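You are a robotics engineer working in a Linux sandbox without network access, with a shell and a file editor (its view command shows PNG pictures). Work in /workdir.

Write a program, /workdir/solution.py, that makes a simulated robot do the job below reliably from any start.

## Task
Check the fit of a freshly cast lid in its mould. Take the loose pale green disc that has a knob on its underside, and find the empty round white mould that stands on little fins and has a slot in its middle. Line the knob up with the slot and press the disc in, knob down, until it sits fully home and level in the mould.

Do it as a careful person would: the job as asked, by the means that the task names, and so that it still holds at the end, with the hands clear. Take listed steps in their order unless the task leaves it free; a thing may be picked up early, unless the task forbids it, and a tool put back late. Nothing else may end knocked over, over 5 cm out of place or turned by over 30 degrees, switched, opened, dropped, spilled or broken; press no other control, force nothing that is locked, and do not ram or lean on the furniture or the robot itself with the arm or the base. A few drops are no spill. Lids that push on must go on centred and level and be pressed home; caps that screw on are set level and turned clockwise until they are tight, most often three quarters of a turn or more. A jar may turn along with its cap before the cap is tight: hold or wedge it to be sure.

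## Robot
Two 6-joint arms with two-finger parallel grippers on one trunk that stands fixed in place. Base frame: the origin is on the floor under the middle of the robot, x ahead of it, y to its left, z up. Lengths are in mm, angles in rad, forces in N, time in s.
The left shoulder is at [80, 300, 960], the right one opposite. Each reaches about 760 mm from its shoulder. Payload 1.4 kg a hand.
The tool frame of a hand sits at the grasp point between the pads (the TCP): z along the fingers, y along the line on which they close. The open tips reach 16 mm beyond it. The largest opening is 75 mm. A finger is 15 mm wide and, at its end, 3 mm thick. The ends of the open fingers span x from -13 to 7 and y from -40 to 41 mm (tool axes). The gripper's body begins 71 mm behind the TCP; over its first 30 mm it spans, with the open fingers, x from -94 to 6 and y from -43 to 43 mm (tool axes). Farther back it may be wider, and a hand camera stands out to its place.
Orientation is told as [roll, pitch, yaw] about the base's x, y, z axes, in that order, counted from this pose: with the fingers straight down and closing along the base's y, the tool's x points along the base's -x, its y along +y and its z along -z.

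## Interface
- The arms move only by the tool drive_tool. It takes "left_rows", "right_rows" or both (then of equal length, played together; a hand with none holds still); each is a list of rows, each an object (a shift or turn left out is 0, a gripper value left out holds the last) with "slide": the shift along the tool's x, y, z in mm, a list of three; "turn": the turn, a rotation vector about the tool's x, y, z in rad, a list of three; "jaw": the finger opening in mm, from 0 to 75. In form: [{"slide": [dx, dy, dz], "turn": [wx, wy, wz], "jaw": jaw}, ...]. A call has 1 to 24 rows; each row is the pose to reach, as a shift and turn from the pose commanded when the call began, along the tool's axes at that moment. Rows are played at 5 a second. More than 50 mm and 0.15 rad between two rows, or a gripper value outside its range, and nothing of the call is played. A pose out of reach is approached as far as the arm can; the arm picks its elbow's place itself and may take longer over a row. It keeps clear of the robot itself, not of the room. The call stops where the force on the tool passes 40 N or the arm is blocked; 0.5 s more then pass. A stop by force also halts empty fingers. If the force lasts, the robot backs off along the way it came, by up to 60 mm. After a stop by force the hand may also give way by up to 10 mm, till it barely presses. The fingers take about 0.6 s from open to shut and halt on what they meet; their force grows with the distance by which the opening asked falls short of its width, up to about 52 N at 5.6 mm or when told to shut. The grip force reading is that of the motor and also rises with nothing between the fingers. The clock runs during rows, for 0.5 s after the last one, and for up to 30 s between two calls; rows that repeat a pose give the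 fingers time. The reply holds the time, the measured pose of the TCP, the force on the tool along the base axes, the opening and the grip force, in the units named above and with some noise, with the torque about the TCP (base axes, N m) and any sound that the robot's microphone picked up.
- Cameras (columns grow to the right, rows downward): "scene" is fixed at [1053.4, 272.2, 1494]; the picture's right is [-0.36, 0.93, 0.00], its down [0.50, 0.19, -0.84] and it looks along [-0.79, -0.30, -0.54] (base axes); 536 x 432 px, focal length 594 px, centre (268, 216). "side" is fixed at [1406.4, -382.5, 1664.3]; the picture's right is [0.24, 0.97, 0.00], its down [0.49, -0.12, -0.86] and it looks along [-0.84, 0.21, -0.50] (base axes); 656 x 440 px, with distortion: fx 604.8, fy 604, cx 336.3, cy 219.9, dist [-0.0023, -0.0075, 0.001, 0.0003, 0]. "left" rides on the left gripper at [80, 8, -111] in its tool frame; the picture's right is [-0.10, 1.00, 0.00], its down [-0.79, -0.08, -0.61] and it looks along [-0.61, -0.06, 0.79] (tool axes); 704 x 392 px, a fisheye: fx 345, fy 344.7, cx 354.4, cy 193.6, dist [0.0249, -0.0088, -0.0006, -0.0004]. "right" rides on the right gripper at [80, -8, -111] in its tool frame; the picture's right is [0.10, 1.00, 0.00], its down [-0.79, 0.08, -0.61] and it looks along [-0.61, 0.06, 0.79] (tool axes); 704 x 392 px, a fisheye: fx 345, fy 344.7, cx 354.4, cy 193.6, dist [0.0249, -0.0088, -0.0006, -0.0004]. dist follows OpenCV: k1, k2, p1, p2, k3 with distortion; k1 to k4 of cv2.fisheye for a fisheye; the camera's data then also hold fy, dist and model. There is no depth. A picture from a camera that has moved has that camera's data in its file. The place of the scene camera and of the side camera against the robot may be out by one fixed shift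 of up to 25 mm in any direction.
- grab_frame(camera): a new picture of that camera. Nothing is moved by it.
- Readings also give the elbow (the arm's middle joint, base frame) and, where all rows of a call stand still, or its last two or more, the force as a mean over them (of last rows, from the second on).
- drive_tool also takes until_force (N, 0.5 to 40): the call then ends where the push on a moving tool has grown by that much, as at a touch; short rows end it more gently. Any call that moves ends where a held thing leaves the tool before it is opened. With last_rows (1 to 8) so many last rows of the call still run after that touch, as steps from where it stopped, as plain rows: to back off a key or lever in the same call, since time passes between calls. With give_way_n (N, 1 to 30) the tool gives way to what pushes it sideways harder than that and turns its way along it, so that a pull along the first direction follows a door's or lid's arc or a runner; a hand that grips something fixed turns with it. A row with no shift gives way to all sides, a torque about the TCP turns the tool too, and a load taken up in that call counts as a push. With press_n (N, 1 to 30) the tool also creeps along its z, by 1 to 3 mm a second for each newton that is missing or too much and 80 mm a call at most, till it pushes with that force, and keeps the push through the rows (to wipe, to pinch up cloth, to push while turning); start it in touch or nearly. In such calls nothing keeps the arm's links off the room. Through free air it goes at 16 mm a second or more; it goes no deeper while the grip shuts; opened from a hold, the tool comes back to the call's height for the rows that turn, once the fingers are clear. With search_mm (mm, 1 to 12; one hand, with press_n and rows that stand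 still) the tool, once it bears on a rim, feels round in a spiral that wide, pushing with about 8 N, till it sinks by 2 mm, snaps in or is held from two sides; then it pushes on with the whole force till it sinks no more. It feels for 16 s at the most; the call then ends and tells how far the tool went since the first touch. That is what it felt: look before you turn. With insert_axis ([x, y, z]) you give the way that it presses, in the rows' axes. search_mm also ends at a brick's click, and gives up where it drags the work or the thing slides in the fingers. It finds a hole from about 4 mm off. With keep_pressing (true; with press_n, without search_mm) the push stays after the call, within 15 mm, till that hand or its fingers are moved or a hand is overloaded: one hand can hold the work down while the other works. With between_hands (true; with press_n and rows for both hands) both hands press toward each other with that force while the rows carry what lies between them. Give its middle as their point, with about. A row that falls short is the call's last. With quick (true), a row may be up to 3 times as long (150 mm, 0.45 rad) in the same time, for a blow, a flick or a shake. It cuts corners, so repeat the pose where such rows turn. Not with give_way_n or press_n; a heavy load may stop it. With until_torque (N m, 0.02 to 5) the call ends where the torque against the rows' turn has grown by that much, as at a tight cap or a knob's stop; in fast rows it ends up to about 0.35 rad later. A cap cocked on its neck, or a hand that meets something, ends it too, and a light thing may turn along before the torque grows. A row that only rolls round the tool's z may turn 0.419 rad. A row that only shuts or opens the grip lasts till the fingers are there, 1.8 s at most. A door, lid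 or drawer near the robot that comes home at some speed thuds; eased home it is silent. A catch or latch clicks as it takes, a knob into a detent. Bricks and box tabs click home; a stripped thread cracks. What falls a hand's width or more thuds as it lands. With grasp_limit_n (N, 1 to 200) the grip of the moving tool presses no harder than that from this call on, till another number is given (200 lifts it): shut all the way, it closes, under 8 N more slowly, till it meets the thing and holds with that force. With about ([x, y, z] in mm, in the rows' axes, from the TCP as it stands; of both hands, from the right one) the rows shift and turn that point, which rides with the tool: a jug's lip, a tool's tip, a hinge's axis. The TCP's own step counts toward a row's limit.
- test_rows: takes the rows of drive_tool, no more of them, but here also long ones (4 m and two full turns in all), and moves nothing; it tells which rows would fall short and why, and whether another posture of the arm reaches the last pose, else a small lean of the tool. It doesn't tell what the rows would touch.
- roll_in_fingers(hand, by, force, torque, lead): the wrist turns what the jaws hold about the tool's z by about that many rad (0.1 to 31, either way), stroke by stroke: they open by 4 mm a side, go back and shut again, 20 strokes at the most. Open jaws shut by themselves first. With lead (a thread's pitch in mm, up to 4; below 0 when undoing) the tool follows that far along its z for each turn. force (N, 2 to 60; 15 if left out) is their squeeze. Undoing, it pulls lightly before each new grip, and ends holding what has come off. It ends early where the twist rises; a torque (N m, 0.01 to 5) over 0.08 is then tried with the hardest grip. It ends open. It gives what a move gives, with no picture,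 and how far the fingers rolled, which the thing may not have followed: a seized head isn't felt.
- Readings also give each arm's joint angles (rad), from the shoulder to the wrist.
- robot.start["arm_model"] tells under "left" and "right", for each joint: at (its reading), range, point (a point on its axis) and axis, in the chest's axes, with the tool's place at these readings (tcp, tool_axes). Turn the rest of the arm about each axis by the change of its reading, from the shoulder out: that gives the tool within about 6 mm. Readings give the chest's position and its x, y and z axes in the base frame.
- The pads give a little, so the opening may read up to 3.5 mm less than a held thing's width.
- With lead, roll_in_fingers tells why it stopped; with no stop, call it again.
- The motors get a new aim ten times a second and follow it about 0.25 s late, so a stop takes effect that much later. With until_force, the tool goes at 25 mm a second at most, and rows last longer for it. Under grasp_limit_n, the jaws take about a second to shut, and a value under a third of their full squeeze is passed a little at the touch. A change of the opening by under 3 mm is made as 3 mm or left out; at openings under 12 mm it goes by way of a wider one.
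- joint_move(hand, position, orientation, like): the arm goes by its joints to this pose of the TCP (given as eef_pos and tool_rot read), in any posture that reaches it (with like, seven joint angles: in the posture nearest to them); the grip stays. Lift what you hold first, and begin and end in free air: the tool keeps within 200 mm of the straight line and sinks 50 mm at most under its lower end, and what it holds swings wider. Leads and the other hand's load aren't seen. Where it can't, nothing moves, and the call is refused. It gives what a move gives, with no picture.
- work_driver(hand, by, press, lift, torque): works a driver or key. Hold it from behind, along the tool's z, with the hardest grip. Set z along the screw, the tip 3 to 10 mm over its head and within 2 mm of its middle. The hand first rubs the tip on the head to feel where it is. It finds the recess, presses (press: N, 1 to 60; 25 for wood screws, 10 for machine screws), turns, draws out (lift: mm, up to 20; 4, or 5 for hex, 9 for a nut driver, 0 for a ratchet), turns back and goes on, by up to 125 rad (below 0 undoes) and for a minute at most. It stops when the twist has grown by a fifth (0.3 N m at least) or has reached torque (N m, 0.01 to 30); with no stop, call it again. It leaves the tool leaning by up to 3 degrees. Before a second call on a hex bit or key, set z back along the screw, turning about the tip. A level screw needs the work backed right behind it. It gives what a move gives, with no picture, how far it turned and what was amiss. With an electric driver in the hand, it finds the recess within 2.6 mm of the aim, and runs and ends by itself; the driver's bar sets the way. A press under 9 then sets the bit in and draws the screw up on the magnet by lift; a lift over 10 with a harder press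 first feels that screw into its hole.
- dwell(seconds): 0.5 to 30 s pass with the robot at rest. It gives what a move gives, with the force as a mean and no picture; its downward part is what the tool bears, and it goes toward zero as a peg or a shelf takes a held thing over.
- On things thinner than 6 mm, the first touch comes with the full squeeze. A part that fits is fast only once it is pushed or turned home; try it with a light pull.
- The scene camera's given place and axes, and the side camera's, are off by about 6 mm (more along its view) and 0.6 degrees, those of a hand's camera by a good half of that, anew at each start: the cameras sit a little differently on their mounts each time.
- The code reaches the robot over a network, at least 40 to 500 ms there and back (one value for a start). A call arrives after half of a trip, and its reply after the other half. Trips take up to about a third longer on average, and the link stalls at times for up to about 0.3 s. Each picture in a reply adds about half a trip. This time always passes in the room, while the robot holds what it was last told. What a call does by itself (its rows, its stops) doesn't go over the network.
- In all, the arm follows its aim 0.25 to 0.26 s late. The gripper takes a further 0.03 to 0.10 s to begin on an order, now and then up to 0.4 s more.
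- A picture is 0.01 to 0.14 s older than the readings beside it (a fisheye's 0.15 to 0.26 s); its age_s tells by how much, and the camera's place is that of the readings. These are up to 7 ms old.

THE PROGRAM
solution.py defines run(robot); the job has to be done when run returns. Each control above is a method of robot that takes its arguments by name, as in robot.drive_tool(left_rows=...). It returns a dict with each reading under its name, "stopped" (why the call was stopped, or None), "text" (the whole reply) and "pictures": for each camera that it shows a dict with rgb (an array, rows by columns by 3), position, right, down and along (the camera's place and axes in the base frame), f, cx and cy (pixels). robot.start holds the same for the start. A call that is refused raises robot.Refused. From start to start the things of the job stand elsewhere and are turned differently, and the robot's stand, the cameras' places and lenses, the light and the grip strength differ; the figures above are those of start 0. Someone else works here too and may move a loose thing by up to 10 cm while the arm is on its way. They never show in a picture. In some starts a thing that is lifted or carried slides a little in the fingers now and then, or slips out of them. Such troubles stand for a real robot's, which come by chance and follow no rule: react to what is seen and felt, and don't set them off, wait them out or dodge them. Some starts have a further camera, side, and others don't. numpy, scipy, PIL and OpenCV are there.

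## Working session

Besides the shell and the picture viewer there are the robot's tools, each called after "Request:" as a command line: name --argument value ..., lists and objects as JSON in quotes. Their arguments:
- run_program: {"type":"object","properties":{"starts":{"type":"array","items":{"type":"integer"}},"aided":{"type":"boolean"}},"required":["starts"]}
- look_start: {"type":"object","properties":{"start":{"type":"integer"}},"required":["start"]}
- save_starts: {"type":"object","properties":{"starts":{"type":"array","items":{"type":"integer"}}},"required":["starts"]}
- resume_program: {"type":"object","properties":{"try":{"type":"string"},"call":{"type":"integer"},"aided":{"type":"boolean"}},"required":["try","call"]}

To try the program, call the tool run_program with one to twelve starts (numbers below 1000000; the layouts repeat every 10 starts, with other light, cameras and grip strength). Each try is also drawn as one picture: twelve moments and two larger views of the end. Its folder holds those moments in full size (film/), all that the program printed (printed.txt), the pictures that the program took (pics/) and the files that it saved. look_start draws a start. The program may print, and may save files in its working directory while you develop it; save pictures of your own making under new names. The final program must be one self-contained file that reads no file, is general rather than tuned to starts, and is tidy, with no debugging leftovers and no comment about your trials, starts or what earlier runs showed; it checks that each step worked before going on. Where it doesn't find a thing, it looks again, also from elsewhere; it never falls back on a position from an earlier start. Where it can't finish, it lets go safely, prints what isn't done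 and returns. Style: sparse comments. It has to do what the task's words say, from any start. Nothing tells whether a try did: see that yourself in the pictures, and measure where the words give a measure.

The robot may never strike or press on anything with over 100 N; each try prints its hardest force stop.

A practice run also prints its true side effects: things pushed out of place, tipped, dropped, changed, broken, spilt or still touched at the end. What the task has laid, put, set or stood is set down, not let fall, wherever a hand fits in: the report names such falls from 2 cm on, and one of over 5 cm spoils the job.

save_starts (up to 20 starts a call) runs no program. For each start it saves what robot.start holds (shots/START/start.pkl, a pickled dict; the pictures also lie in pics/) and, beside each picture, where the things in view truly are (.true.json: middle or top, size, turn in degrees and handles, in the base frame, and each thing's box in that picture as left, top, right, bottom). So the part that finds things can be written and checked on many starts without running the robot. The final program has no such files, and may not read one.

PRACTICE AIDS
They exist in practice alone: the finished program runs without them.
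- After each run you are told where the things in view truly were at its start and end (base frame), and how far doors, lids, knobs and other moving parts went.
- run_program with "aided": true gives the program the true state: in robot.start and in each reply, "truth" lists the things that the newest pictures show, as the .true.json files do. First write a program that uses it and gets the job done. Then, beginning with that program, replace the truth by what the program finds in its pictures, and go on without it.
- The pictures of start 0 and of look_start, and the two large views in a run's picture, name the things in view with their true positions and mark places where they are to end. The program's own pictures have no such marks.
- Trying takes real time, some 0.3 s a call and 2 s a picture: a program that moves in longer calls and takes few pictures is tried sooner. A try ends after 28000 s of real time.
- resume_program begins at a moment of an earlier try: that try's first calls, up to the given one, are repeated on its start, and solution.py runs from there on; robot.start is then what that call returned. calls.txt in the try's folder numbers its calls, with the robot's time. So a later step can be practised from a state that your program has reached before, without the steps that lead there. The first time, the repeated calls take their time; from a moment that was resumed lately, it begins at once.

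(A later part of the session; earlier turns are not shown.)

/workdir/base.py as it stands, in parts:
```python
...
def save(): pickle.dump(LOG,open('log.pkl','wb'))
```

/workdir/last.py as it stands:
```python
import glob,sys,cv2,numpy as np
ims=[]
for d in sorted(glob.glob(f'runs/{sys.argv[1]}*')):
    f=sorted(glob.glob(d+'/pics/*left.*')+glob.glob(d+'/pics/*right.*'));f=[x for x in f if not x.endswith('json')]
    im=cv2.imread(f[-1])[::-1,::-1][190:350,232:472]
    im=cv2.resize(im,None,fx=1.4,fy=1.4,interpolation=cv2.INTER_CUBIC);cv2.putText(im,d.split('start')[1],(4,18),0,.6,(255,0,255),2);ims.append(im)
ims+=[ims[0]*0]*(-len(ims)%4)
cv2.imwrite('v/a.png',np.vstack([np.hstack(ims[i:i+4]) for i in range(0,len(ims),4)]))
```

Request:
run_program --starts '[31000,31011,31022,31033,31044,31055,31066,31077,31088,31099,31103,31119]'

```text
start 31000: the program ran to its end; ended at 144 s after 69 calls; force stops 0; side effects: none; picture: runs/042_start31000/film.png
truly, at the start (base frame, mm): knobbed disc casting middle [475.0, -160.0, 913.0], turned 179.0 degrees; mould knob small top [546.0, 5.0, 930.0], turned 124.0 degrees; ink pad middle [649.0, 305.0, 907.0], turned -90.0 degrees; mould drawer middle [553.0, 190.0, 775.0], slid to 0.0 (shut 0.0, open 360.0); thank-you card middle [655.0, 175.0, 900.0], turned -96.0 degrees; small finned lid mould middle [546.0, 5.0, 917.0], turned 124.0 degrees; finishing drawer middle [553.0, -390.0, 775.0], slid to 0.0 (shut 0.0, open 360.0); gift box lid middle [675.0, 460.0, 910.0], turned -87.0 degrees; ink pad lid middle [722.0, 305.0, 903.0], turned to 180.0 degrees (shut 0.0, open 180.0)
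truly, at the end (base frame, mm): knobbed disc casting middle [545.0, 5.0, 922.0], turned 124.0 degrees; mould knob small top [546.0, 5.0, 930.0], turned 124.0 degrees; mould drawer middle [553.0, 190.0, 775.0], slid to 0.0 (shut 0.0, open 360.0); finishing drawer middle [553.0, -390.0, 775.0], slid to 0.0 (shut 0.0, open 360.0); ink pad middle [649.0, 305.0, 907.0], turned -90.0 degrees; small finned lid mould middle [546.0, 5.0, 917.0], turned 124.0 degrees; thank-you card middle [655.0, 175.0, 900.0], turned -96.0 degrees
truly, parts that move: mould drawer slides from 0 (shut) to 360 (open) mm: 0 at the start, 0 to 0 on the way, 0 at the end; finishing drawer slides from 0 (shut) to 360 (open) mm: 0 at the start, 0 to 0 on the way, 0 at the end; ink pad lid turns from 0 (shut) to 180 (open) degrees: 180 at the start, 180 to 180 on the way, 180 at the end; fourth pin of the small stand slides from -10 (shut) to 15 (open) mm: 0 at the start, 0 to 0 on the way, 0 at the end; large candle wick turns from -85 (shut) to 68 (open) degrees: 0 at the start, 0 to 0 on the way, 0 at the end; first pin of the small stand slides from -10 (shut) to 15 (open) mm: 0 at the start, 0 to 0 on the way, 0 at the end
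The disc sits home and level in the mould.

start 31011: the program ran to its end; ended at 151 s after 67 calls; force stops 0; side effects: none; picture: runs/042_start31011/film.png
truly, at the start (base frame, mm): knobbed disc casting middle [636.0, -148.0, 913.0], turned -138.0 degrees; mould knob small top [552.0, 138.0, 930.0], turned 171.0 degrees; small finned lid mould middle [552.0, 138.0, 917.0], turned 171.0 degrees; mould drawer middle [553.0, 290.0, 775.0], slid to 0.0 (shut 0.0, open 360.0); thank-you card middle [655.0, 275.0, 900.0], turned -96.0 degrees; ink pad middle [649.0, 405.0, 907.0], turned -90.0 degrees; vibrator switch middle [625.0, -570.0, 929.0], turned to -0.0 degrees (shut 0.0, open 50.0); vibration dial middle [627.0, -622.0, 934.0], turned to 0.0 degrees (shut 0.0, open 120.0); finishing drawer middle [553.0, -290.0, 775.0], slid to 0.0 (shut 0.0, open 360.0); ink pad lid middle [722.0, 405.0, 903.0], turned to 180.0 degrees (shut 0.0, open 180.0)
truly, at the end (base frame, mm): knobbed disc casting middle [552.0, 137.0, 922.0], turned 174.0 degrees; mould knob small top [552.0, 138.0, 930.0], turned 171.0 degrees; small finned lid mould middle [552.0, 138.0, 917.0], turned 171.0 degrees; mould drawer middle [553.0, 290.0, 775.0], slid to 0.0 (shut 0.0, open 360.0); finishing drawer middle [553.0, -290.0, 775.0], slid to 0.0 (shut 0.0, open 360.0); thank-you card middle [655.0, 275.0, 900.0], turned -96.0 degrees; ink pad middle [649.0, 405.0, 907.0], turned -90.0 degrees
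truly, parts that move: mould drawer slides from 0 (shut) to 360 (open) mm: 0 at the start, 0 to 0 on the way, 0 at the end; vibrator switch turns from 0 (shut) to 50 (open) degrees: -0 at the start, -0 to -0 on the way, -0 at the end; vibration dial turns from 0 (shut) to 120 (open) degrees: 0 at the start, 0 to 0 on the way, 0 at the end; finishing drawer slides from 0 (shut) to 360 (open) mm: 0 at the start, 0 to 0 on the way, 0 at the end; ink pad lid turns from 0 (shut) to 180 (open) degrees: 180 at the start, 180 to 180 on the way, 180 at the end; vibrating plate slides from -2 (shut) to 5 (open) mm: 0 at the start, 0 to 0 on the way, 0 at the end; small candle wick turns from -85 (shut) to 68 (open) degrees: 0 at the start, 0 to 0 on the way, 0 at the end
The disc sits home and level in the mould.

start 31022: the program ran to its end; ended at 144 s after 75 calls; force stops 0; side effects: none; picture: runs/042_start31022/film.png
truly, at the start (base frame, mm): knobbed disc casting middle [587.0, -129.0, 913.0], turned -143.0 degrees; mould knob small top [583.0, 43.0, 930.0], turned -64.0 degrees; vibrator switch middle [625.0, -570.0, 929.0], turned to -0.0 degrees (shut 0.0, open 50.0); ink pad middle [649.0, 405.0, 907.0], turned -90.0 degrees; mould drawer middle [553.0, 290.0, 775.0], slid to 0.0 (shut 0.0, open 360.0)
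truly, at the end (base frame, mm): knobbed disc casting middle [583.0, 42.0, 922.0], turned -65.0 degrees; mould knob small top [583.0, 43.0, 930.0], turned -64.0 degrees; mould drawer middle [553.0, 290.0, 775.0], slid to 0.0 (shut 0.0, open 360.0); finishing drawer middle [553.0, -290.0, 775.0], slid to 0.0 (shut 0.0, open 360.0); thank-you card middle [655.0, 275.0, 900.0], turned -96.0 degrees; ink pad middle [649.0, 405.0, 907.0], turned -90.0 degrees; small finned lid mould middle [583.0, 43.0, 917.0], turned -64.0 degrees
truly, parts that move: vibrator switch turns from 0 (shut) to 50 (open) degrees: -0 at the start, -0 to -0 on the way, -0 at the end; mould drawer slides from 0 (shut) to 360 (open) mm: 0 at the start, 0 to 0 on the way, 0 at the end; finishing drawer slides from 0 (shut) to 360 (open) mm: 0 at the start, 0 to 0 on the way, 0 at the end; ink pad lid turns from 0 (shut) to 180 (open) degrees: 180 at the start, 180 to 180 on the way, 180 at the end; small candle wick turns from -85 (shut) to 68 (open) degrees: 0 at the start, 0 to 0 on the way, 0 at the end; large candle wick turns from -85 (shut) to 68 (open) degrees: 0 at the start, 0 to 0 on the way, 0 at the end
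The disc sits home and level in the mould.

start 31033: the program ran to its end; ended at 233 s after 102 calls; force stops 0; side effects: none; picture: runs/042_start31033/film.png
truly, at the start (base frame, mm): knobbed disc casting middle [561.0, -104.0, 913.0], turned -34.0 degrees; mould knob small top [677.0, 41.0, 930.0], turned -175.0 degrees; finishing drawer middle [703.0, -390.0, 775.0], slid to 0.0 (shut 0.0, open 360.0); mould drawer middle [703.0, 190.0, 775.0], slid to 0.0 (shut 0.0, open 360.0); small finned lid mould middle [677.0, 41.0, 917.0], turned -175.0 degrees; ink pad middle [799.0, 305.0, 907.0], turned -90.0 degrees; thank-you card middle [805.0, 175.0, 900.0], turned -96.0 degrees
truly, at the end (base frame, mm): knobbed disc casting middle [669.0, 46.0, 922.0], turned 1.0 degrees; mould knob small top [669.0, 46.0, 930.0], turned -178.0 degrees
truly, parts that move: finishing drawer slides from 0 (shut) to 360 (open) mm: 0 at the start, 0 to 0 on the way, 0 at the end; mould drawer slides from 0 (shut) to 360 (open) mm: 0 at the start, 0 to 0 on the way, 0 at the end; ink pad lid turns from 0 (shut) to 180 (open) degrees: 180 at the start, 180 to 180 on the way, 180 at the end; first pin of the small stand slides from -10 (shut) to 15 (open) mm: 0 at the start, 0 to 0 on the way, 0 at the end; small candle wick turns from -85 (shut) to 68 (open) degrees: 0 at the start, 0 to 0 on the way, 0 at the end; large candle wick turns from -85 (shut) to 68 (open) degrees: 0 at the start, 0 to 0 on the way, 0 at the end
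The disc sits home and level in the mould.

start 31044: the program ran to its end; ended at 257 s after 110 calls; force stops 0; side effects: none; picture: runs/042_start31044/film.png
truly, at the start (base frame, mm): knobbed disc casting middle [544.0, -61.0, 913.0], turned -62.0 degrees; mould knob small top [593.0, 141.0, 930.0], turned -90.0 degrees; small finned lid mould middle [593.0, 141.0, 917.0], turned -90.0 degrees; mould drawer middle [553.0, 290.0, 775.0], slid to 0.0 (shut 0.0, open 360.0); thank-you card middle [655.0, 275.0, 900.0], turned -96.0 degrees; ink pad middle [649.0, 405.0, 907.0], turned -90.0 degrees; vibrator switch middle [625.0, -570.0, 929.0], turned to -0.0 degrees (shut 0.0, open 50.0); vibration dial middle [627.0, -622.0, 934.0], turned to 0.0 degrees (shut 0.0, open 120.0); finishing drawer middle [553.0, -290.0, 775.0], slid to 0.0 (shut 0.0, open 360.0); ink pad lid middle [722.0, 405.0, 903.0], turned to 180.0 degrees (shut 0.0, open 180.0)
truly, at the end (base frame, mm): knobbed disc casting middle [592.0, 141.0, 922.0], turned -90.0 degrees; mould knob small top [593.0, 141.0, 930.0], turned -90.0 degrees; finishing drawer middle [553.0, -290.0, 775.0], slid to 0.0 (shut 0.0, open 360.0); small finned lid mould middle [593.0, 141.0, 917.0], turned -90.0 degrees; mould drawer middle [553.0, 290.0, 775.0], slid to 0.0 (shut 0.0, open 360.0); thank-you card middle [655.0, 275.0, 900.0], turned -96.0 degrees; ink pad middle [649.0, 405.0, 907.0], turned -90.0 degrees; vibrator switch middle [625.0, -570.0, 929.0], turned to -0.0 degrees (shut 0.0, open 50.0)
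truly, parts that move: mould drawer slides from 0 (shut) to 360 (open) mm: 0 at the start, 0 to 0 on the way, 0 at the end; vibrator switch turns from 0 (shut) to 50 (open) degrees: -0 at the start, -0 to -0 on the way, -0 at the end; vibration dial turns from 0 (shut) to 120 (open) degrees: 0 at the start, 0 to 0 on the way, 0 at the end; finishing drawer slides from 0 (shut) to 360 (open) mm: 0 at the start, 0 to 0 on the way, 0 at the end; ink pad lid turns from 0 (shut) to 180 (open) degrees: 180 at the start, 180 to 180 on the way, 180 at the end; small candle wick turns from -85 (shut) to 68 (open) degrees: 0 at the start, 0 to 0 on the way, 0 at the end; large candle wick turns from -85 (shut) to 68 (open) degrees: 0 at the start, 0 to 0 on the way, 0 at the end; first pin of the small stand slides from -10 (shut) to 15 (open) mm: 0 at the start, 0 to 0 on the way, 0 at the end
The disc sits home and level in the mould.

start 31055: the program ran to its end; ended at 226 s after 104 calls; force stops 0; side effects: none; picture: runs/042_start31055/film.png
truly, at the start (base frame, mm): knobbed disc casting middle [559.0, -280.0, 913.0], turned 172.0 degrees; mould knob small top [582.0, 148.0, 930.0], turned -22.0 degrees; small finned lid mould middle [582.0, 148.0, 917.0], turned -22.0 degrees; finishing drawer middle [603.0, -340.0, 775.0], slid to 0.0 (shut 0.0, open 360.0); mould drawer middle [603.0, 240.0, 775.0], slid to 0.0 (shut 0.0, open 360.0); ink pad middle [699.0, 355.0, 907.0], turned -90.0 degrees; thank-you card middle [705.0, 225.0, 900.0], turned -96.0 degrees
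truly, at the end (base frame, mm): knobbed disc casting middle [582.0, 148.0, 922.0], turned -24.0 degrees; mould knob small top [582.0, 148.0, 930.0], turned -22.0 degrees; small finned lid mould middle [582.0, 148.0, 917.0], turned -22.0 degrees; finishing drawer middle [603.0, -340.0, 775.0], slid to 0.0 (shut 0.0, open 360.0); mould drawer middle [603.0, 240.0, 775.0], slid to 0.0 (shut 0.0, open 360.0)
truly, parts that move: finishing drawer slides from 0 (shut) to 360 (open) mm: 0 at the start, 0 to 0 on the way, 0 at the end; mould drawer slides from 0 (shut) to 360 (open) mm: 0 at the start, 0 to 0 on the way, 0 at the end; ink pad lid turns from 0 (shut) to 180 (open) degrees: 180 at the start, 180 to 180 on the way, 180 at the end; fourth pin of the small stand slides from -10 (shut) to 15 (open) mm: 0 at the start, 0 to 0 on the way, 0 at the end; vibrator switch turns from 0 (shut) to 50 (open) degrees: -0 at the start, -0 to -0 on the way, -0 at the end; vibrating plate slides from -2 (shut) to 5 (open) mm: 0 at the start, 0 to 0 on the way, 0 at the end; vibration dial turns from 0 (shut) to 120 (open) degrees: 0 at the start, 0 to 0 on the way, 0 at the end; large candle wick turns from -85 (shut) to 68 (open) degrees: 0 at the start, 0 to 0 on the way, 0 at the end
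The disc sits home and level in the mould.

start 31066: the program ran to its end; ended at 181 s after 82 calls; force stops 0; side effects: none; picture: runs/042_start31066/film.png
truly, at the start (base frame, mm): knobbed disc casting middle [498.0, -103.0, 913.0], turned -79.0 degrees; mould knob small top [598.0, 243.0, 930.0], turned -132.0 degrees; small finned lid mould middle [598.0, 243.0, 917.0], turned -132.0 degrees; mould drawer middle [603.0, 390.0, 775.0], slid to 0.0 (shut 0.0, open 360.0); finishing drawer middle [603.0, -190.0, 775.0], slid to 0.0 (shut 0.0, open 360.0); thank-you card middle [705.0, 375.0, 900.0], turned -96.0 degrees; vibrator switch middle [675.0, -470.0, 929.0], turned to -0.0 degrees (shut 0.0, open 50.0); vibration dial middle [677.0, -522.0, 934.0], turned to 0.0 degrees (shut 0.0, open 120.0); ink pad middle [699.0, 505.0, 907.0], turned -90.0 degrees
truly, at the end (base frame, mm): knobbed disc casting middle [598.0, 243.0, 922.0], turned -132.0 degrees; mould knob small top [598.0, 243.0, 930.0], turned -132.0 degrees; small finned lid mould middle [598.0, 243.0, 917.0], turned -132.0 degrees; finishing drawer middle [603.0, -190.0, 775.0], slid to 0.0 (shut 0.0, open 360.0); mould drawer middle [603.0, 390.0, 775.0], slid to 0.0 (shut 0.0, open 360.0); vibrator switch middle [675.0, -470.0, 929.0], turned to -0.0 degrees (shut 0.0, open 50.0)
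truly, parts that move: mould drawer slides from 0 (shut) to 360 (open) mm: 0 at the start, 0 to 0 on the way, 0 at the end; finishing drawer slides from 0 (shut) to 360 (open) mm: 0 at the start, 0 to 0 on the way, 0 at the end; vibrator switch turns from 0 (shut) to 50 (open) degrees: -0 at the start, -0 to -0 on the way, -0 at the end; vibration dial turns from 0 (shut) to 120 (open) degrees: 0 at the start, 0 to 0 on the way, 0 at the end; ink pad lid turns from 0 (shut) to 180 (open) degrees: 180 at the start, 180 to 180 on the way, 180 at the end; first pin of the small stand slides from -10 (shut) to 15 (open) mm: 0 at the start, 0 to 0 on the way, 0 at the end; vibrating plate slides from -2 (shut) to 5 (open) mm: 0 at the start, 0 to 0 on the way, 0 at the end; small candle wick turns from -85 (shut) to 68 (open) degrees: 0 at the start, 0 to 0 on the way, 0 at the end
The disc sits home and level in the mould.

start 31077: the program ran to its end; ended at 153 s after 69 calls; force stops 0; side effects: none; picture: runs/042_start31077/film.png
truly, at the start (base frame, mm): knobbed disc casting middle [604.0, -153.0, 913.0], turned -155.0 degrees; mould knob small top [604.0, 35.0, 930.0], turned 145.0 degrees; finishing drawer middle [603.0, -340.0, 775.0], slid to 0.0 (shut 0.0, open 360.0); mould drawer middle [603.0, 240.0, 775.0], slid to 0.0 (shut 0.0, open 360.0); ink pad middle [699.0, 355.0, 907.0], turned -90.0 degrees; small finned lid mould middle [604.0, 35.0, 917.0], turned 145.0 degrees; thank-you card middle [705.0, 225.0, 900.0], turned -96.0 degrees
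truly, at the end (base frame, mm): knobbed disc casting middle [604.0, 34.0, 922.0], turned 147.0 degrees; mould knob small top [604.0, 35.0, 930.0], turned 145.0 degrees; finishing drawer middle [603.0, -340.0, 775.0], slid to 0.0 (shut 0.0, open 360.0); mould drawer middle [603.0, 240.0, 775.0], slid to 0.0 (shut 0.0, open 360.0); small finned lid mould middle [604.0, 35.0, 917.0], turned 145.0 degrees
truly, parts that move: finishing drawer slides from 0 (shut) to 360 (open) mm: 0 at the start, 0 to 0 on the way, 0 at the end; mould drawer slides from 0 (shut) to 360 (open) mm: 0 at the start, 0 to 0 on the way, 0 at the end; ink pad lid turns from 0 (shut) to 180 (open) degrees: 180 at the start, 180 to 180 on the way, 180 at the end; fourth pin of the small stand slides from -10 (shut) to 15 (open) mm: 0 at the start, 0 to 0 on the way, 0 at the end; vibrator switch turns from 0 (shut) to 50 (open) degrees: -0 at the start, -0 to -0 on the way, -0 at the end
The disc sits home and level in the mould.

start 31088: the program ran to its end; ended at 214 s after 96 calls; force stops 0; side effects: none; picture: runs/042_start31088/film.png
truly, at the start (base frame, mm): knobbed disc casting middle [481.0, -140.0, 913.0], turned 106.0 degrees; mould knob small top [444.0, 51.0, 930.0], turned 73.0 degrees; small finned lid mould middle [444.0, 51.0, 917.0], turned 73.0 degrees; mould drawer middle [553.0, 240.0, 775.0], slid to 0.0 (shut 0.0, open 360.0); ink pad middle [649.0, 355.0, 907.0], turned -90.0 degrees; thank-you card middle [655.0, 225.0, 900.0], turned -96.0 degrees; ink pad lid middle [722.0, 355.0, 903.0], turned to 180.0 degrees (shut 0.0, open 180.0); finishing drawer middle [553.0, -340.0, 775.0], slid to 0.0 (shut 0.0, open 360.0); gift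 box lid middle [675.0, 510.0, 910.0], turned -87.0 degrees; vibrator switch middle [625.0, -620.0, 929.0], turned to -0.0 degrees (shut 0.0, open 50.0)
truly, at the end (base frame, mm): knobbed disc casting middle [444.0, 51.0, 922.0], turned 73.0 degrees; mould knob small top [444.0, 51.0, 930.0], turned 73.0 degrees; small finned lid mould middle [444.0, 51.0, 917.0], turned 73.0 degrees; mould drawer middle [553.0, 240.0, 775.0], slid to 0.0 (shut 0.0, open 360.0); finishing drawer middle [553.0, -340.0, 775.0], slid to 0.0 (shut 0.0, open 360.0); ink pad middle [649.0, 355.0, 907.0], turned -90.0 degrees; thank-you card middle [655.0, 225.0, 900.0], turned -96.0 degrees
truly, parts that move: mould drawer slides from 0 (shut) to 360 (open) mm: 0 at the start, 0 to 0 on the way, 0 at the end; ink pad lid turns from 0 (shut) to 180 (open) degrees: 180 at the start, 180 to 180 on the way, 180 at the end; finishing drawer slides from 0 (shut) to 360 (open) mm: 0 at the start, 0 to 0 on the way, 0 at the end; vibrator switch turns from 0 (shut) to 50 (open) degrees: -0 at the start, -0 to -0 on the way, -0 at the end; large candle wick turns from -85 (shut) to 68 (open) degrees: 0 at the start, 0 to 0 on the way, 0 at the end; small candle wick turns from -85 (shut) to 68 (open) degrees: 0 at the start, 0 to 0 on the way, 0 at the end
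The disc sits home and level in the mould.

start 31099: the program ran to its end; ended at 327 s after 152 calls; force stops 0; side effects: none; picture: runs/042_start31099/film.png
truly, at the start (base frame, mm): knobbed disc casting middle [553.0, -107.0, 913.0], turned 77.0 degrees; mould knob small top [728.0, 65.0, 930.0], turned 82.0 degrees; finishing drawer middle [703.0, -390.0, 775.0], slid to 0.0 (shut 0.0, open 360.0); mould drawer middle [703.0, 190.0, 775.0], slid to 0.0 (shut 0.0, open 360.0); ink pad middle [799.0, 305.0, 907.0], turned -90.0 degrees; small finned lid mould middle [728.0, 65.0, 917.0], turned 82.0 degrees; thank-you card middle [805.0, 175.0, 900.0], turned -96.0 degrees
truly, at the end (base frame, mm): knobbed disc casting middle [725.0, 64.0, 922.0], turned 72.0 degrees; mould knob small top [725.0, 64.0, 930.0], turned 72.0 degrees
truly, parts that move: finishing drawer slides from 0 (shut) to 360 (open) mm: 0 at the start, 0 to 0 on the way, 0 at the end; mould drawer slides from 0 (shut) to 360 (open) mm: 0 at the start, 0 to 0 on the way, 0 at the end; ink pad lid turns from 0 (shut) to 180 (open) degrees: 180 at the start, 180 to 180 on the way, 180 at the end; first pin of the small stand slides from -10 (shut) to 15 (open) mm: 0 at the start, 0 to 0 on the way, 0 at the end; small stand spiral plate turns from -25 (shut) to 40 (open) degrees: 0 at the start, 0 to 0 on the way, 0 at the end; small candle wick turns from -85 (shut) to 68 (open) degrees: 0 at the start, 0 to 0 on the way, 0 at the end
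The disc sits home and level in the mould.

start 31103: the program ran to its end; ended at 384 s after 147 calls; force stops 0; side effects: none; picture: runs/042_start31103/film.png
truly, at the start (base frame, mm): knobbed disc casting middle [561.0, -104.0, 913.0], turned -34.0 degrees; mould knob small top [677.0, 41.0, 930.0], turned -175.0 degrees; finishing drawer middle [703.0, -390.0, 775.0], slid to 0.0 (shut 0.0, open 360.0); mould drawer middle [703.0, 190.0, 775.0], slid to 0.0 (shut 0.0, open 360.0); small finned lid mould middle [677.0, 41.0, 917.0], turned -175.0 degrees; ink pad middle [799.0, 305.0, 907.0], turned -90.0 degrees; thank-you card middle [805.0, 175.0, 900.0], turned -96.0 degrees
truly, at the end (base frame, mm): knobbed disc casting middle [669.0, 44.0, 922.0], turned 3.0 degrees; mould knob small top [669.0, 44.0, 930.0], turned -176.0 degrees
truly, parts that move: finishing drawer slides from 0 (shut) to 360 (open) mm: 0 at the start, 0 to 0 on the way, 0 at the end; mould drawer slides from 0 (shut) to 360 (open) mm: 0 at the start, 0 to 0 on the way, 0 at the end; ink pad lid turns from 0 (shut) to 180 (open) degrees: 180 at the start, 180 to 180 on the way, 180 at the end; fourth pin of the small stand slides from -10 (shut) to 15 (open) mm: 0 at the start, 0 to 0 on the way, 0 at the end; first pin of the small stand slides from -10 (shut) to 15 (open) mm: 0 at the start, 0 to 0 on the way, 0 at the end; large candle wick turns from -85 (shut) to 68 (open) degrees: 0 at the start, 0 to 0 on the way, 0 at the end
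The disc sits home and level in the mould.

start 31119: the program ran to its end; ended at 346 s after 160 calls; force stops 0; side effects: none; picture: runs/042_start31119/film.png
truly, at the start (base frame, mm): knobbed disc casting middle [553.0, -107.0, 913.0], turned 77.0 degrees; mould knob small top [728.0, 65.0, 930.0], turned 82.0 degrees; finishing drawer middle [703.0, -390.0, 775.0], slid to 0.0 (shut 0.0, open 360.0); mould drawer middle [703.0, 190.0, 775.0], slid to 0.0 (shut 0.0, open 360.0); ink pad middle [799.0, 305.0, 907.0], turned -90.0 degrees; small finned lid mould middle [728.0, 65.0, 917.0], turned 82.0 degrees; thank-you card middle [805.0, 175.0, 900.0], turned -96.0 degrees
truly, at the end (base frame, mm): knobbed disc casting middle [726.0, 68.0, 922.0], turned 85.0 degrees; mould knob small top [726.0, 67.0, 930.0], turned 84.0 degrees
truly, parts that move: finishing drawer slides from 0 (shut) to 360 (open) mm: 0 at the start, 0 to 0 on the way, 0 at the end; mould drawer slides from 0 (shut) to 360 (open) mm: 0 at the start, 0 to 0 on the way, 0 at the end; ink pad lid turns from 0 (shut) to 180 (open) degrees: 180 at the start, 180 to 180 on the way, 180 at the end; fourth pin of the small stand slides from -10 (shut) to 15 (open) mm: 0 at the start, 0 to 0 on the way, 0 at the end; first pin of the small stand slides from -10 (shut) to 15 (open) mm: 0 at the start, 0 to 0 on the way, 0 at the end; large candle wick turns from -85 (shut) to 68 (open) degrees: 0 at the start, 0 to 0 on the way, 0 at the end; small stand spiral plate turns from -25 (shut) to 40 (open) degrees: 0 at the start, 0 to 0 on the way, 0 at the end; small candle wick turns from -85 (shut) to 68 (open) degrees: 0 at the start, 0 to 0 on the way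, 0 at the end
The disc sits home and level in the mould.
```

Request:
run_program --starts '[482910,73551,905262,118873,650384,27795,339416,814027,561638,247149,790653,402269]'

```text
start 482910: the program ran to its end; ended at 264 s after 110 calls; force stops 0; side effects: none; picture: runs/043_start482910/film.png
truly, at the start (base frame, mm): knobbed disc casting middle [475.0, -160.0, 913.0], turned 179.0 degrees; mould knob small top [546.0, 5.0, 930.0], turned 124.0 degrees; ink pad middle [649.0, 305.0, 907.0], turned -90.0 degrees; mould drawer middle [553.0, 190.0, 775.0], slid to 0.0 (shut 0.0, open 360.0); thank-you card middle [655.0, 175.0, 900.0], turned -96.0 degrees; small finned lid mould middle [546.0, 5.0, 917.0], turned 124.0 degrees; finishing drawer middle [553.0, -390.0, 775.0], slid to 0.0 (shut 0.0, open 360.0); gift box lid middle [675.0, 460.0, 910.0], turned -87.0 degrees; ink pad lid middle [722.0, 305.0, 903.0], turned to 180.0 degrees (shut 0.0, open 180.0)
truly, at the end (base frame, mm): knobbed disc casting middle [545.0, 4.0, 922.0], turned 124.0 degrees; mould knob small top [546.0, 5.0, 930.0], turned 124.0 degrees; mould drawer middle [553.0, 190.0, 775.0], slid to 0.0 (shut 0.0, open 360.0); ink pad middle [649.0, 305.0, 907.0], turned -90.0 degrees; finishing drawer middle [553.0, -390.0, 775.0], slid to 0.0 (shut 0.0, open 360.0); small finned lid mould middle [546.0, 5.0, 917.0], turned 124.0 degrees; thank-you card middle [655.0, 175.0, 900.0], turned -96.0 degrees
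truly, parts that move: mould drawer slides from 0 (shut) to 360 (open) mm: 0 at the start, 0 to 0 on the way, 0 at the end; finishing drawer slides from 0 (shut) to 360 (open) mm: 0 at the start, 0 to 0 on the way, 0 at the end; ink pad lid turns from 0 (shut) to 180 (open) degrees: 180 at the start, 180 to 180 on the way, 180 at the end; fourth pin of the small stand slides from -10 (shut) to 15 (open) mm: 0 at the start, 0 to 0 on the way, 0 at the end; vibrator switch turns from 0 (shut) to 50 (open) degrees: -0 at the start, -0 to -0 on the way, -0 at the end
The disc sits home and level in the mould.

start 73551: the program ran to its end; ended at 205 s after 88 calls; force stops 0; side effects: none; picture: runs/043_start73551/film.png
truly, at the start (base frame, mm): knobbed disc casting middle [636.0, -148.0, 913.0], turned -138.0 degrees; mould knob small top [552.0, 138.0, 930.0], turned 171.0 degrees; small finned lid mould middle [552.0, 138.0, 917.0], turned 171.0 degrees; mould drawer middle [553.0, 290.0, 775.0], slid to 0.0 (shut 0.0, open 360.0); thank-you card middle [655.0, 275.0, 900.0], turned -96.0 degrees; ink pad middle [649.0, 405.0, 907.0], turned -90.0 degrees; vibrator switch middle [625.0, -570.0, 929.0], turned to -0.0 degrees (shut 0.0, open 50.0); vibration dial middle [627.0, -622.0, 934.0], turned to 0.0 degrees (shut 0.0, open 120.0); finishing drawer middle [553.0, -290.0, 775.0], slid to 0.0 (shut 0.0, open 360.0); ink pad lid middle [722.0, 405.0, 903.0], turned to 180.0 degrees (shut 0.0, open 180.0)
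truly, at the end (base frame, mm): knobbed disc casting middle [552.0, 137.0, 922.0], turned -10.0 degrees; mould knob small top [552.0, 138.0, 930.0], turned 171.0 degrees; small finned lid mould middle [552.0, 138.0, 917.0], turned 171.0 degrees; finishing drawer middle [553.0, -290.0, 775.0], slid to 0.0 (shut 0.0, open 360.0); mould drawer middle [553.0, 290.0, 775.0], slid to 0.0 (shut 0.0, open 360.0); thank-you card middle [655.0, 275.0, 900.0], turned -96.0 degrees; ink pad middle [649.0, 405.0, 907.0], turned -90.0 degrees
truly, parts that move: mould drawer slides from 0 (shut) to 360 (open) mm: 0 at the start, 0 to 0 on the way, 0 at the end; vibrator switch turns from 0 (shut) to 50 (open) degrees: -0 at the start, -0 to -0 on the way, -0 at the end; vibration dial turns from 0 (shut) to 120 (open) degrees: 0 at the start, 0 to 0 on the way, 0 at the end; finishing drawer slides from 0 (shut) to 360 (open) mm: 0 at the start, 0 to 0 on the way, 0 at the end; ink pad lid turns from 0 (shut) to 180 (open) degrees: 180 at the start, 180 to 180 on the way, 180 at the end; vibrating plate slides from -2 (shut) to 5 (open) mm: 0 at the start, 0 to 0 on the way, 0 at the end; first pin of the small stand slides from -10 (shut) to 15 (open) mm: 0 at the start, 0 to 0 on the way, 0 at the end; large candle wick turns from -85 (shut) to 68 (open) degrees: 0 at the start, 0 to 0 on the way, 0 at the end
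The disc sits home and level in the mould.

start 905262: the program ran to its end; ended at 175 s after 72 calls; force stops 0; side effects: none; picture: runs/043_start905262/film.png
truly, at the start (base frame, mm): knobbed disc casting middle [587.0, -129.0, 913.0], turned -143.0 degrees; mould knob small top [583.0, 43.0, 930.0], turned -64.0 degrees; vibrator switch middle [625.0, -570.0, 929.0], turned to -0.0 degrees (shut 0.0, open 50.0); ink pad middle [649.0, 405.0, 907.0], turned -90.0 degrees; vibration dial middle [627.0, -622.0, 934.0], turned to 0.0 degrees (shut 0.0, open 120.0); mould drawer middle [553.0, 290.0, 775.0], slid to 0.0 (shut 0.0, open 360.0)
truly, at the end (base frame, mm): knobbed disc casting middle [582.0, 42.0, 922.0], turned -65.0 degrees; mould knob small top [583.0, 43.0, 930.0], turned -64.0 degrees; mould drawer middle [553.0, 290.0, 775.0], slid to 0.0 (shut 0.0, open 360.0); finishing drawer middle [553.0, -290.0, 775.0], slid to 0.0 (shut 0.0, open 360.0); thank-you card middle [655.0, 275.0, 900.0], turned -96.0 degrees; ink pad middle [649.0, 405.0, 907.0], turned -90.0 degrees; small finned lid mould middle [583.0, 43.0, 917.0], turned -64.0 degrees
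truly, parts that move: vibrator switch turns from 0 (shut) to 50 (open) degrees: -0 at the start, -0 to -0 on the way, -0 at the end; vibration dial turns from 0 (shut) to 120 (open) degrees: 0 at the start, 0 to 0 on the way, 0 at the end; mould drawer slides from 0 (shut) to 360 (open) mm: 0 at the start, 0 to 0 on the way, 0 at the end; finishing drawer slides from 0 (shut) to 360 (open) mm: 0 at the start, 0 to 0 on the way, 0 at the end; ink pad lid turns from 0 (shut) to 180 (open) degrees: 180 at the start, 180 to 180 on the way, 180 at the end; first pin of the small stand slides from -10 (shut) to 15 (open) mm: 0 at the start, 0 to 0 on the way, 0 at the end; fourth pin of the small stand slides from -10 (shut) to 15 (open) mm: 0 at the start, 0 to 0 on the way, 0 at the end; small candle wick turns from -85 (shut) to 68 (open) degrees: 0 at the start, 0 to 0 on the way, 0 at the end
The disc sits home and level in the mould.

start 118873: the program ran to its end; ended at 266 s after 105 calls; force stops 0; side effects: none; picture: runs/043_start118873/film.png
truly, at the start (base frame, mm): knobbed disc casting middle [561.0, -104.0, 913.0], turned -34.0 degrees; mould knob small top [677.0, 41.0, 930.0], turned -175.0 degrees; finishing drawer middle [703.0, -390.0, 775.0], slid to 0.0 (shut 0.0, open 360.0); mould drawer middle [703.0, 190.0, 775.0], slid to 0.0 (shut 0.0, open 360.0); small finned lid mould middle [677.0, 41.0, 917.0], turned -175.0 degrees; ink pad middle [799.0, 305.0, 907.0], turned -90.0 degrees; thank-you card middle [805.0, 175.0, 900.0], turned -96.0 degrees
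truly, at the end (base frame, mm): knobbed disc casting middle [671.0, 47.0, 922.0], turned 3.0 degrees; mould knob small top [671.0, 46.0, 930.0], turned -176.0 degrees
truly, parts that move: finishing drawer slides from 0 (shut) to 360 (open) mm: 0 at the start, 0 to 0 on the way, 0 at the end; mould drawer slides from 0 (shut) to 360 (open) mm: 0 at the start, 0 to 0 on the way, 0 at the end; ink pad lid turns from 0 (shut) to 180 (open) degrees: 180 at the start, 180 to 180 on the way, 180 at the end; small stand spiral plate turns from -25 (shut) to 40 (open) degrees: 0 at the start, 0 to 0 on the way, 0 at the end; small candle wick turns from -85 (shut) to 68 (open) degrees: 0 at the start, 0 to 0 on the way, 0 at the end
The disc sits home and level in the mould.

start 650384: the program ran to its end; ended at 230 s after 106 calls; force stops 0; side effects: none; picture: runs/043_start650384/film.png
truly, at the start (base frame, mm): knobbed disc casting middle [544.0, -61.0, 913.0], turned -62.0 degrees; mould knob small top [593.0, 141.0, 930.0], turned -90.0 degrees; small finned lid mould middle [593.0, 141.0, 917.0], turned -90.0 degrees; mould drawer middle [553.0, 290.0, 775.0], slid to 0.0 (shut 0.0, open 360.0); thank-you card middle [655.0, 275.0, 900.0], turned -96.0 degrees; ink pad middle [649.0, 405.0, 907.0], turned -90.0 degrees; vibrator switch middle [625.0, -570.0, 929.0], turned to -0.0 degrees (shut 0.0, open 50.0); vibration dial middle [627.0, -622.0, 934.0], turned to 0.0 degrees (shut 0.0, open 120.0); finishing drawer middle [553.0, -290.0, 775.0], slid to 0.0 (shut 0.0, open 360.0); ink pad lid middle [722.0, 405.0, 903.0], turned to 180.0 degrees (shut 0.0, open 180.0)
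truly, at the end (base frame, mm): knobbed disc casting middle [593.0, 141.0, 922.0], turned -90.0 degrees; mould knob small top [593.0, 141.0, 930.0], turned -90.0 degrees; small finned lid mould middle [593.0, 141.0, 917.0], turned -90.0 degrees; finishing drawer middle [553.0, -290.0, 775.0], slid to 0.0 (shut 0.0, open 360.0); mould drawer middle [553.0, 290.0, 775.0], slid to 0.0 (shut 0.0, open 360.0); thank-you card middle [655.0, 275.0, 900.0], turned -96.0 degrees; ink pad middle [649.0, 405.0, 907.0], turned -90.0 degrees
truly, parts that move: mould drawer slides from 0 (shut) to 360 (open) mm: 0 at the start, 0 to 0 on the way, 0 at the end; vibrator switch turns from 0 (shut) to 50 (open) degrees: -0 at the start, -0 to -0 on the way, -0 at the end; vibration dial turns from 0 (shut) to 120 (open) degrees: 0 at the start, 0 to 0 on the way, 0 at the end; finishing drawer slides from 0 (shut) to 360 (open) mm: 0 at the start, 0 to 0 on the way, 0 at the end; ink pad lid turns from 0 (shut) to 180 (open) degrees: 180 at the start, 180 to 180 on the way, 180 at the end; small candle wick turns from -85 (shut) to 68 (open) degrees: 0 at the start, 0 to 0 on the way, 0 at the end; fourth pin of the small stand slides from -10 (shut) to 15 (open) mm: 0 at the start, 0 to 0 on the way, 0 at the end
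The disc sits home and level in the mould.

start 27795: the program ran to its end; ended at 222 s after 99 calls; force stops 0; side effects: none; picture: runs/043_start27795/film.png
truly, at the start (base frame, mm): knobbed disc casting middle [559.0, -280.0, 913.0], turned 172.0 degrees; mould knob small top [582.0, 148.0, 930.0], turned -22.0 degrees; finishing drawer middle [603.0, -340.0, 775.0], slid to 0.0 (shut 0.0, open 360.0); small finned lid mould middle [582.0, 148.0, 917.0], turned -22.0 degrees; mould drawer middle [603.0, 240.0, 775.0], slid to 0.0 (shut 0.0, open 360.0); ink pad middle [699.0, 355.0, 907.0], turned -90.0 degrees; thank-you card middle [705.0, 225.0, 900.0], turned -96.0 degrees
truly, at the end (base frame, mm): knobbed disc casting middle [582.0, 148.0, 922.0], turned -24.0 degrees; mould knob small top [582.0, 148.0, 930.0], turned -22.0 degrees; small finned lid mould middle [582.0, 148.0, 917.0], turned -22.0 degrees; finishing drawer middle [603.0, -340.0, 775.0], slid to 0.0 (shut 0.0, open 360.0); mould drawer middle [603.0, 240.0, 775.0], slid to 0.0 (shut 0.0, open 360.0)
truly, parts that move: finishing drawer slides from 0 (shut) to 360 (open) mm: 0 at the start, 0 to 0 on the way, 0 at the end; mould drawer slides from 0 (shut) to 360 (open) mm: 0 at the start, 0 to 0 on the way, 0 at the end; ink pad lid turns from 0 (shut) to 180 (open) degrees: 180 at the start, 180 to 180 on the way, 180 at the end; vibrator switch turns from 0 (shut) to 50 (open) degrees: -0 at the start, -0 to -0 on the way, -0 at the end; vibrating plate slides from -2 (shut) to 5 (open) mm: 0 at the start, 0 to 0 on the way, 0 at the end; vibration dial turns from 0 (shut) to 120 (open) degrees: 0 at the start, 0 to 0 on the way, 0 at the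 end; small candle wick turns from -85 (shut) to 68 (open) degrees: 0 at the start, 0 to 0 on the way, 0 at the end; large candle wick turns from -85 (shut) to 68 (open) degrees: 0 at the start, 0 to 0 on the way, 0 at the end
The disc sits home and level in the mould.

start 339416: the program ran to its end; ended at 232 s after 100 calls; force stops 0; side effects: none; picture: runs/043_start339416/film.png
truly, at the start (base frame, mm): knobbed disc casting middle [498.0, -103.0, 913.0], turned -79.0 degrees; mould knob small top [598.0, 243.0, 930.0], turned -132.0 degrees; small finned lid mould middle [598.0, 243.0, 917.0], turned -132.0 degrees; mould drawer middle [603.0, 390.0, 775.0], slid to 0.0 (shut 0.0, open 360.0); finishing drawer middle [603.0, -190.0, 775.0], slid to 0.0 (shut 0.0, open 360.0); thank-you card middle [705.0, 375.0, 900.0], turned -96.0 degrees; vibrator switch middle [675.0, -470.0, 929.0], turned to -0.0 degrees (shut 0.0, open 50.0); vibration dial middle [677.0, -522.0, 934.0], turned to 0.0 degrees (shut 0.0, open 120.0); ink pad middle [699.0, 505.0, 907.0], turned -90.0 degrees
truly, at the end (base frame, mm): knobbed disc casting middle [598.0, 243.0, 922.0], turned 49.0 degrees; mould knob small top [598.0, 243.0, 930.0], turned -131.0 degrees; small finned lid mould middle [598.0, 243.0, 917.0], turned -131.0 degrees; finishing drawer middle [603.0, -190.0, 775.0], slid to 0.0 (shut 0.0, open 360.0); mould drawer middle [603.0, 390.0, 775.0], slid to 0.0 (shut 0.0, open 360.0); vibrator switch middle [675.0, -470.0, 929.0], turned to -0.0 degrees (shut 0.0, open 50.0)
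truly, parts that move: mould drawer slides from 0 (shut) to 360 (open) mm: 0 at the start, 0 to 0 on the way, 0 at the end; finishing drawer slides from 0 (shut) to 360 (open) mm: 0 at the start, 0 to 0 on the way, 0 at the end; vibrator switch turns from 0 (shut) to 50 (open) degrees: -0 at the start, -0 to -0 on the way, -0 at the end; vibration dial turns from 0 (shut) to 120 (open) degrees: 0 at the start, 0 to 0 on the way, 0 at the end; ink pad lid turns from 0 (shut) to 180 (open) degrees: 180 at the start, 180 to 180 on the way, 180 at the end; vibrating plate slides from -2 (shut) to 5 (open) mm: 0 at the start, 0 to 0 on the way, 0 at the end; large candle wick turns from -85 (shut) to 68 (open) degrees: 0 at the start, 0 to 0 on the way, 0 at the end; first pin of the small stand slides from -10 (shut) to 15 (open) mm: 0 at the start, 0 to 0 on the way, 0 at the end
Setback: the left arm was stopped: stopped in row 24 (left hand): the held thing left the tool; the commanded pose is now the measured one
The disc sits home and level in the mould.

start 814027: the program ran to its end; ended at 182 s after 86 calls; force stops 0; side effects: none; picture: runs/043_start814027/film.png
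truly, at the start (base frame, mm): knobbed disc casting middle [604.0, -153.0, 913.0], turned -155.0 degrees; mould knob small top [604.0, 35.0, 930.0], turned 145.0 degrees; finishing drawer middle [603.0, -340.0, 775.0], slid to 0.0 (shut 0.0, open 360.0); mould drawer middle [603.0, 240.0, 775.0], slid to 0.0 (shut 0.0, open 360.0); ink pad middle [699.0, 355.0, 907.0], turned -90.0 degrees; small finned lid mould middle [604.0, 35.0, 917.0], turned 145.0 degrees; thank-you card middle [705.0, 225.0, 900.0], turned -96.0 degrees
truly, at the end (base frame, mm): knobbed disc casting middle [605.0, 39.0, 922.0], turned 146.0 degrees; mould knob small top [605.0, 40.0, 930.0], turned 146.0 degrees; finishing drawer middle [603.0, -340.0, 775.0], slid to 0.0 (shut 0.0, open 360.0); mould drawer middle [603.0, 240.0, 775.0], slid to 0.0 (shut 0.0, open 360.0); small finned lid mould middle [605.0, 40.0, 917.0], turned 146.0 degrees
truly, parts that move: finishing drawer slides from 0 (shut) to 360 (open) mm: 0 at the start, 0 to 0 on the way, 0 at the end; mould drawer slides from 0 (shut) to 360 (open) mm: 0 at the start, 0 to 0 on the way, 0 at the end; ink pad lid turns from 0 (shut) to 180 (open) degrees: 180 at the start, 180 to 180 on the way, 180 at the end; vibrator switch turns from 0 (shut) to 50 (open) degrees: -0 at the start, -0 to -0 on the way, -0 at the end
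The disc sits home and level in the mould.

start 561638: the program ran to its end; ended at 129 s after 69 calls; force stops 0; side effects: none; picture: runs/043_start561638/film.png
truly, at the start (base frame, mm): knobbed disc casting middle [481.0, -140.0, 913.0], turned 106.0 degrees; mould knob small top [444.0, 51.0, 930.0], turned 73.0 degrees; small finned lid mould middle [444.0, 51.0, 917.0], turned 73.0 degrees; mould drawer middle [553.0, 240.0, 775.0], slid to 0.0 (shut 0.0, open 360.0); ink pad middle [649.0, 355.0, 907.0], turned -90.0 degrees; thank-you card middle [655.0, 225.0, 900.0], turned -96.0 degrees; ink pad lid middle [722.0, 355.0, 903.0], turned to 180.0 degrees (shut 0.0, open 180.0); finishing drawer middle [553.0, -340.0, 775.0], slid to 0.0 (shut 0.0, open 360.0); gift box lid middle [675.0, 510.0, 910.0], turned -87.0 degrees; vibrator switch middle [625.0, -620.0, 929.0], turned to -0.0 degrees (shut 0.0, open 50.0)
truly, at the end (base frame, mm): knobbed disc casting middle [444.0, 51.0, 922.0], turned 72.0 degrees; mould knob small top [444.0, 51.0, 930.0], turned 73.0 degrees; small finned lid mould middle [444.0, 51.0, 917.0], turned 73.0 degrees; mould drawer middle [553.0, 240.0, 775.0], slid to 0.0 (shut 0.0, open 360.0); finishing drawer middle [553.0, -340.0, 775.0], slid to 0.0 (shut 0.0, open 360.0); ink pad middle [649.0, 355.0, 907.0], turned -90.0 degrees; thank-you card middle [655.0, 225.0, 900.0], turned -96.0 degrees
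truly, parts that move: mould drawer slides from 0 (shut) to 360 (open) mm: 0 at the start, 0 to 0 on the way, 0 at the end; ink pad lid turns from 0 (shut) to 180 (open) degrees: 180 at the start, 180 to 180 on the way, 180 at the end; finishing drawer slides from 0 (shut) to 360 (open) mm: 0 at the start, 0 to 0 on the way, 0 at the end; vibrator switch turns from 0 (shut) to 50 (open) degrees: -0 at the start, -0 to -0 on the way, -0 at the end
The disc sits home and level in the mould.

start 247149: the program ran to its end; ended at 304 s after 127 calls; force stops 0; side effects: none; picture: runs/043_start247149/film.png
truly, at the start (base frame, mm): knobbed disc casting middle [553.0, -107.0, 913.0], turned 77.0 degrees; mould knob small top [728.0, 65.0, 930.0], turned 82.0 degrees; finishing drawer middle [703.0, -390.0, 775.0], slid to 0.0 (shut 0.0, open 360.0); mould drawer middle [703.0, 190.0, 775.0], slid to 0.0 (shut 0.0, open 360.0); ink pad middle [799.0, 305.0, 907.0], turned -90.0 degrees; small finned lid mould middle [728.0, 65.0, 917.0], turned 82.0 degrees; thank-you card middle [805.0, 175.0, 900.0], turned -96.0 degrees
truly, at the end (base frame, mm): knobbed disc casting middle [722.0, 67.0, 922.0], turned 85.0 degrees; mould knob small top [723.0, 67.0, 930.0], turned 85.0 degrees
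truly, parts that move: finishing drawer slides from 0 (shut) to 360 (open) mm: 0 at the start, 0 to 0 on the way, 0 at the end; mould drawer slides from 0 (shut) to 360 (open) mm: 0 at the start, 0 to 0 on the way, 0 at the end; ink pad lid turns from 0 (shut) to 180 (open) degrees: 180 at the start, 180 to 180 on the way, 180 at the end; small stand spiral plate turns from -25 (shut) to 40 (open) degrees: 0 at the start, 0 to 0 on the way, 0 at the end
The disc sits home and level in the mould.

start 790653: the program ran to its end; ended at 246 s after 117 calls; force stops 0; side effects: none; picture: runs/043_start790653/film.png
truly, at the start (base frame, mm): knobbed disc casting middle [561.0, -104.0, 913.0], turned -34.0 degrees; mould knob small top [677.0, 41.0, 930.0], turned -175.0 degrees; finishing drawer middle [703.0, -390.0, 775.0], slid to 0.0 (shut 0.0, open 360.0); mould drawer middle [703.0, 190.0, 775.0], slid to 0.0 (shut 0.0, open 360.0); small finned lid mould middle [677.0, 41.0, 917.0], turned -175.0 degrees; ink pad middle [799.0, 305.0, 907.0], turned -90.0 degrees; thank-you card middle [805.0, 175.0, 900.0], turned -96.0 degrees
truly, at the end (base frame, mm): knobbed disc casting middle [672.0, 45.0, 922.0], turned 1.0 degrees; mould knob small top [672.0, 44.0, 930.0], turned -177.0 degrees
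truly, parts that move: finishing drawer slides from 0 (shut) to 360 (open) mm: 0 at the start, 0 to 0 on the way, 0 at the end; mould drawer slides from 0 (shut) to 360 (open) mm: 0 at the start, 0 to 0 on the way, 0 at the end; ink pad lid turns from 0 (shut) to 180 (open) degrees: 180 at the start, 180 to 180 on the way, 180 at the end; small stand spiral plate turns from -25 (shut) to 40 (open) degrees: 0 at the start, 0 to 0 on the way, 0 at the end; small candle wick turns from -85 (shut) to 68 (open) degrees: 0 at the start, 0 to 0 on the way, 0 at the end; large candle wick turns from -85 (shut) to 68 (open) degrees: 0 at the start, 0 to 0 on the way, 0 at the end
The disc sits home and level in the mould.

start 402269: the program ran to its end; ended at 314 s after 132 calls; force stops 0; side effects: none; picture: runs/043_start402269/film.png
truly, at the start (base frame, mm): knobbed disc casting middle [553.0, -107.0, 913.0], turned 77.0 degrees; mould knob small top [728.0, 65.0, 930.0], turned 82.0 degrees; finishing drawer middle [703.0, -390.0, 775.0], slid to 0.0 (shut 0.0, open 360.0); mould drawer middle [703.0, 190.0, 775.0], slid to 0.0 (shut 0.0, open 360.0); ink pad middle [799.0, 305.0, 907.0], turned -90.0 degrees; small finned lid mould middle [728.0, 65.0, 917.0], turned 82.0 degrees; thank-you card middle [805.0, 175.0, 900.0], turned -96.0 degrees
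truly, at the end (base frame, mm): knobbed disc casting middle [723.0, 69.0, 922.0], turned 86.0 degrees; mould knob small top [723.0, 69.0, 930.0], turned 85.0 degrees
truly, parts that move: finishing drawer slides from 0 (shut) to 360 (open) mm: 0 at the start, 0 to 0 on the way, 0 at the end; mould drawer slides from 0 (shut) to 360 (open) mm: 0 at the start, 0 to 0 on the way, 0 at the end; small candle wick turns from -85 (shut) to 68 (open) degrees: 0 at the start, 0 to 0 on the way, 0 at the end; ink pad lid turns from 0 (shut) to 180 (open) degrees: 180 at the start, 180 to 180 on the way, 180 at the end; small stand spiral plate turns from -25 (shut) to 40 (open) degrees: 0 at the start, 0 to 0 on the way, 0 at the end
The disc sits home and level in the mould.
```

```bash
cd /workdir && python3 last.py 042 && cp v/a.png v/a42.png && python3 last.py 043 && python3 - <<'E'
from PIL import Image
a,b=Image.open('v/a42.png'),Image.open('v/a.png')
im=Image.new('RGB',(a.width,a.height+b.height)); im.paste(a,(0,0)); im.paste(b,(0,a.height)); im.save('v/b.png'); print(im.size)
E
ls runs/043_start814027/pics | grep png | tr '\n' ' '; echo; ls runs/043_start339416/pics | grep png | tr '\n' ' '
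```

```text
(1344, 1344)
000_left.png 000_right.png 000_scene.png 000_side.png 001_left.png 002_right.png 006_scene.png 007_side.png 011_left.png 015_scene.png 016_side.png 019_right.png 022_right.png 026_right.png 027_scene.png 028_side.png 032_right.png 036_right.png 039_right.png 041_right.png 044_right.png 046_right.png 050_right.png 054_right.png 057_right.png 059_right.png 062_right.png 064_right.png 066_right.png 069_right.png 071_right.png 074_right.png 076_right.png 078_right.png 081_right.png 083_right.png 085_right.png 090_right.png 093_right.png 099_right.png 105_right.png 
000_left.png 000_right.png 000_scene.png 000_side.png 001_left.png 002_right.png 006_scene.png 007_side.png 010_left.png 013_scene.png 014_side.png 017_right.png 020_right.png 024_right.png 025_scene.png 026_side.png 030_right.png 036_left.png 039_left.png 043_left.png 046_left.png 048_left.png 051_left.png 054_left.png 062_left.png 065_left.png 069_left.png 077_left.png 080_left.png 084_left.png 088_left.png 090_left.png 092_left.png 096_left.png 099_left.png 102_left.png 104_left.png 106_left.png 108_left.png 111_left.png 117_left.png 119_left.png 125_left.png 
```

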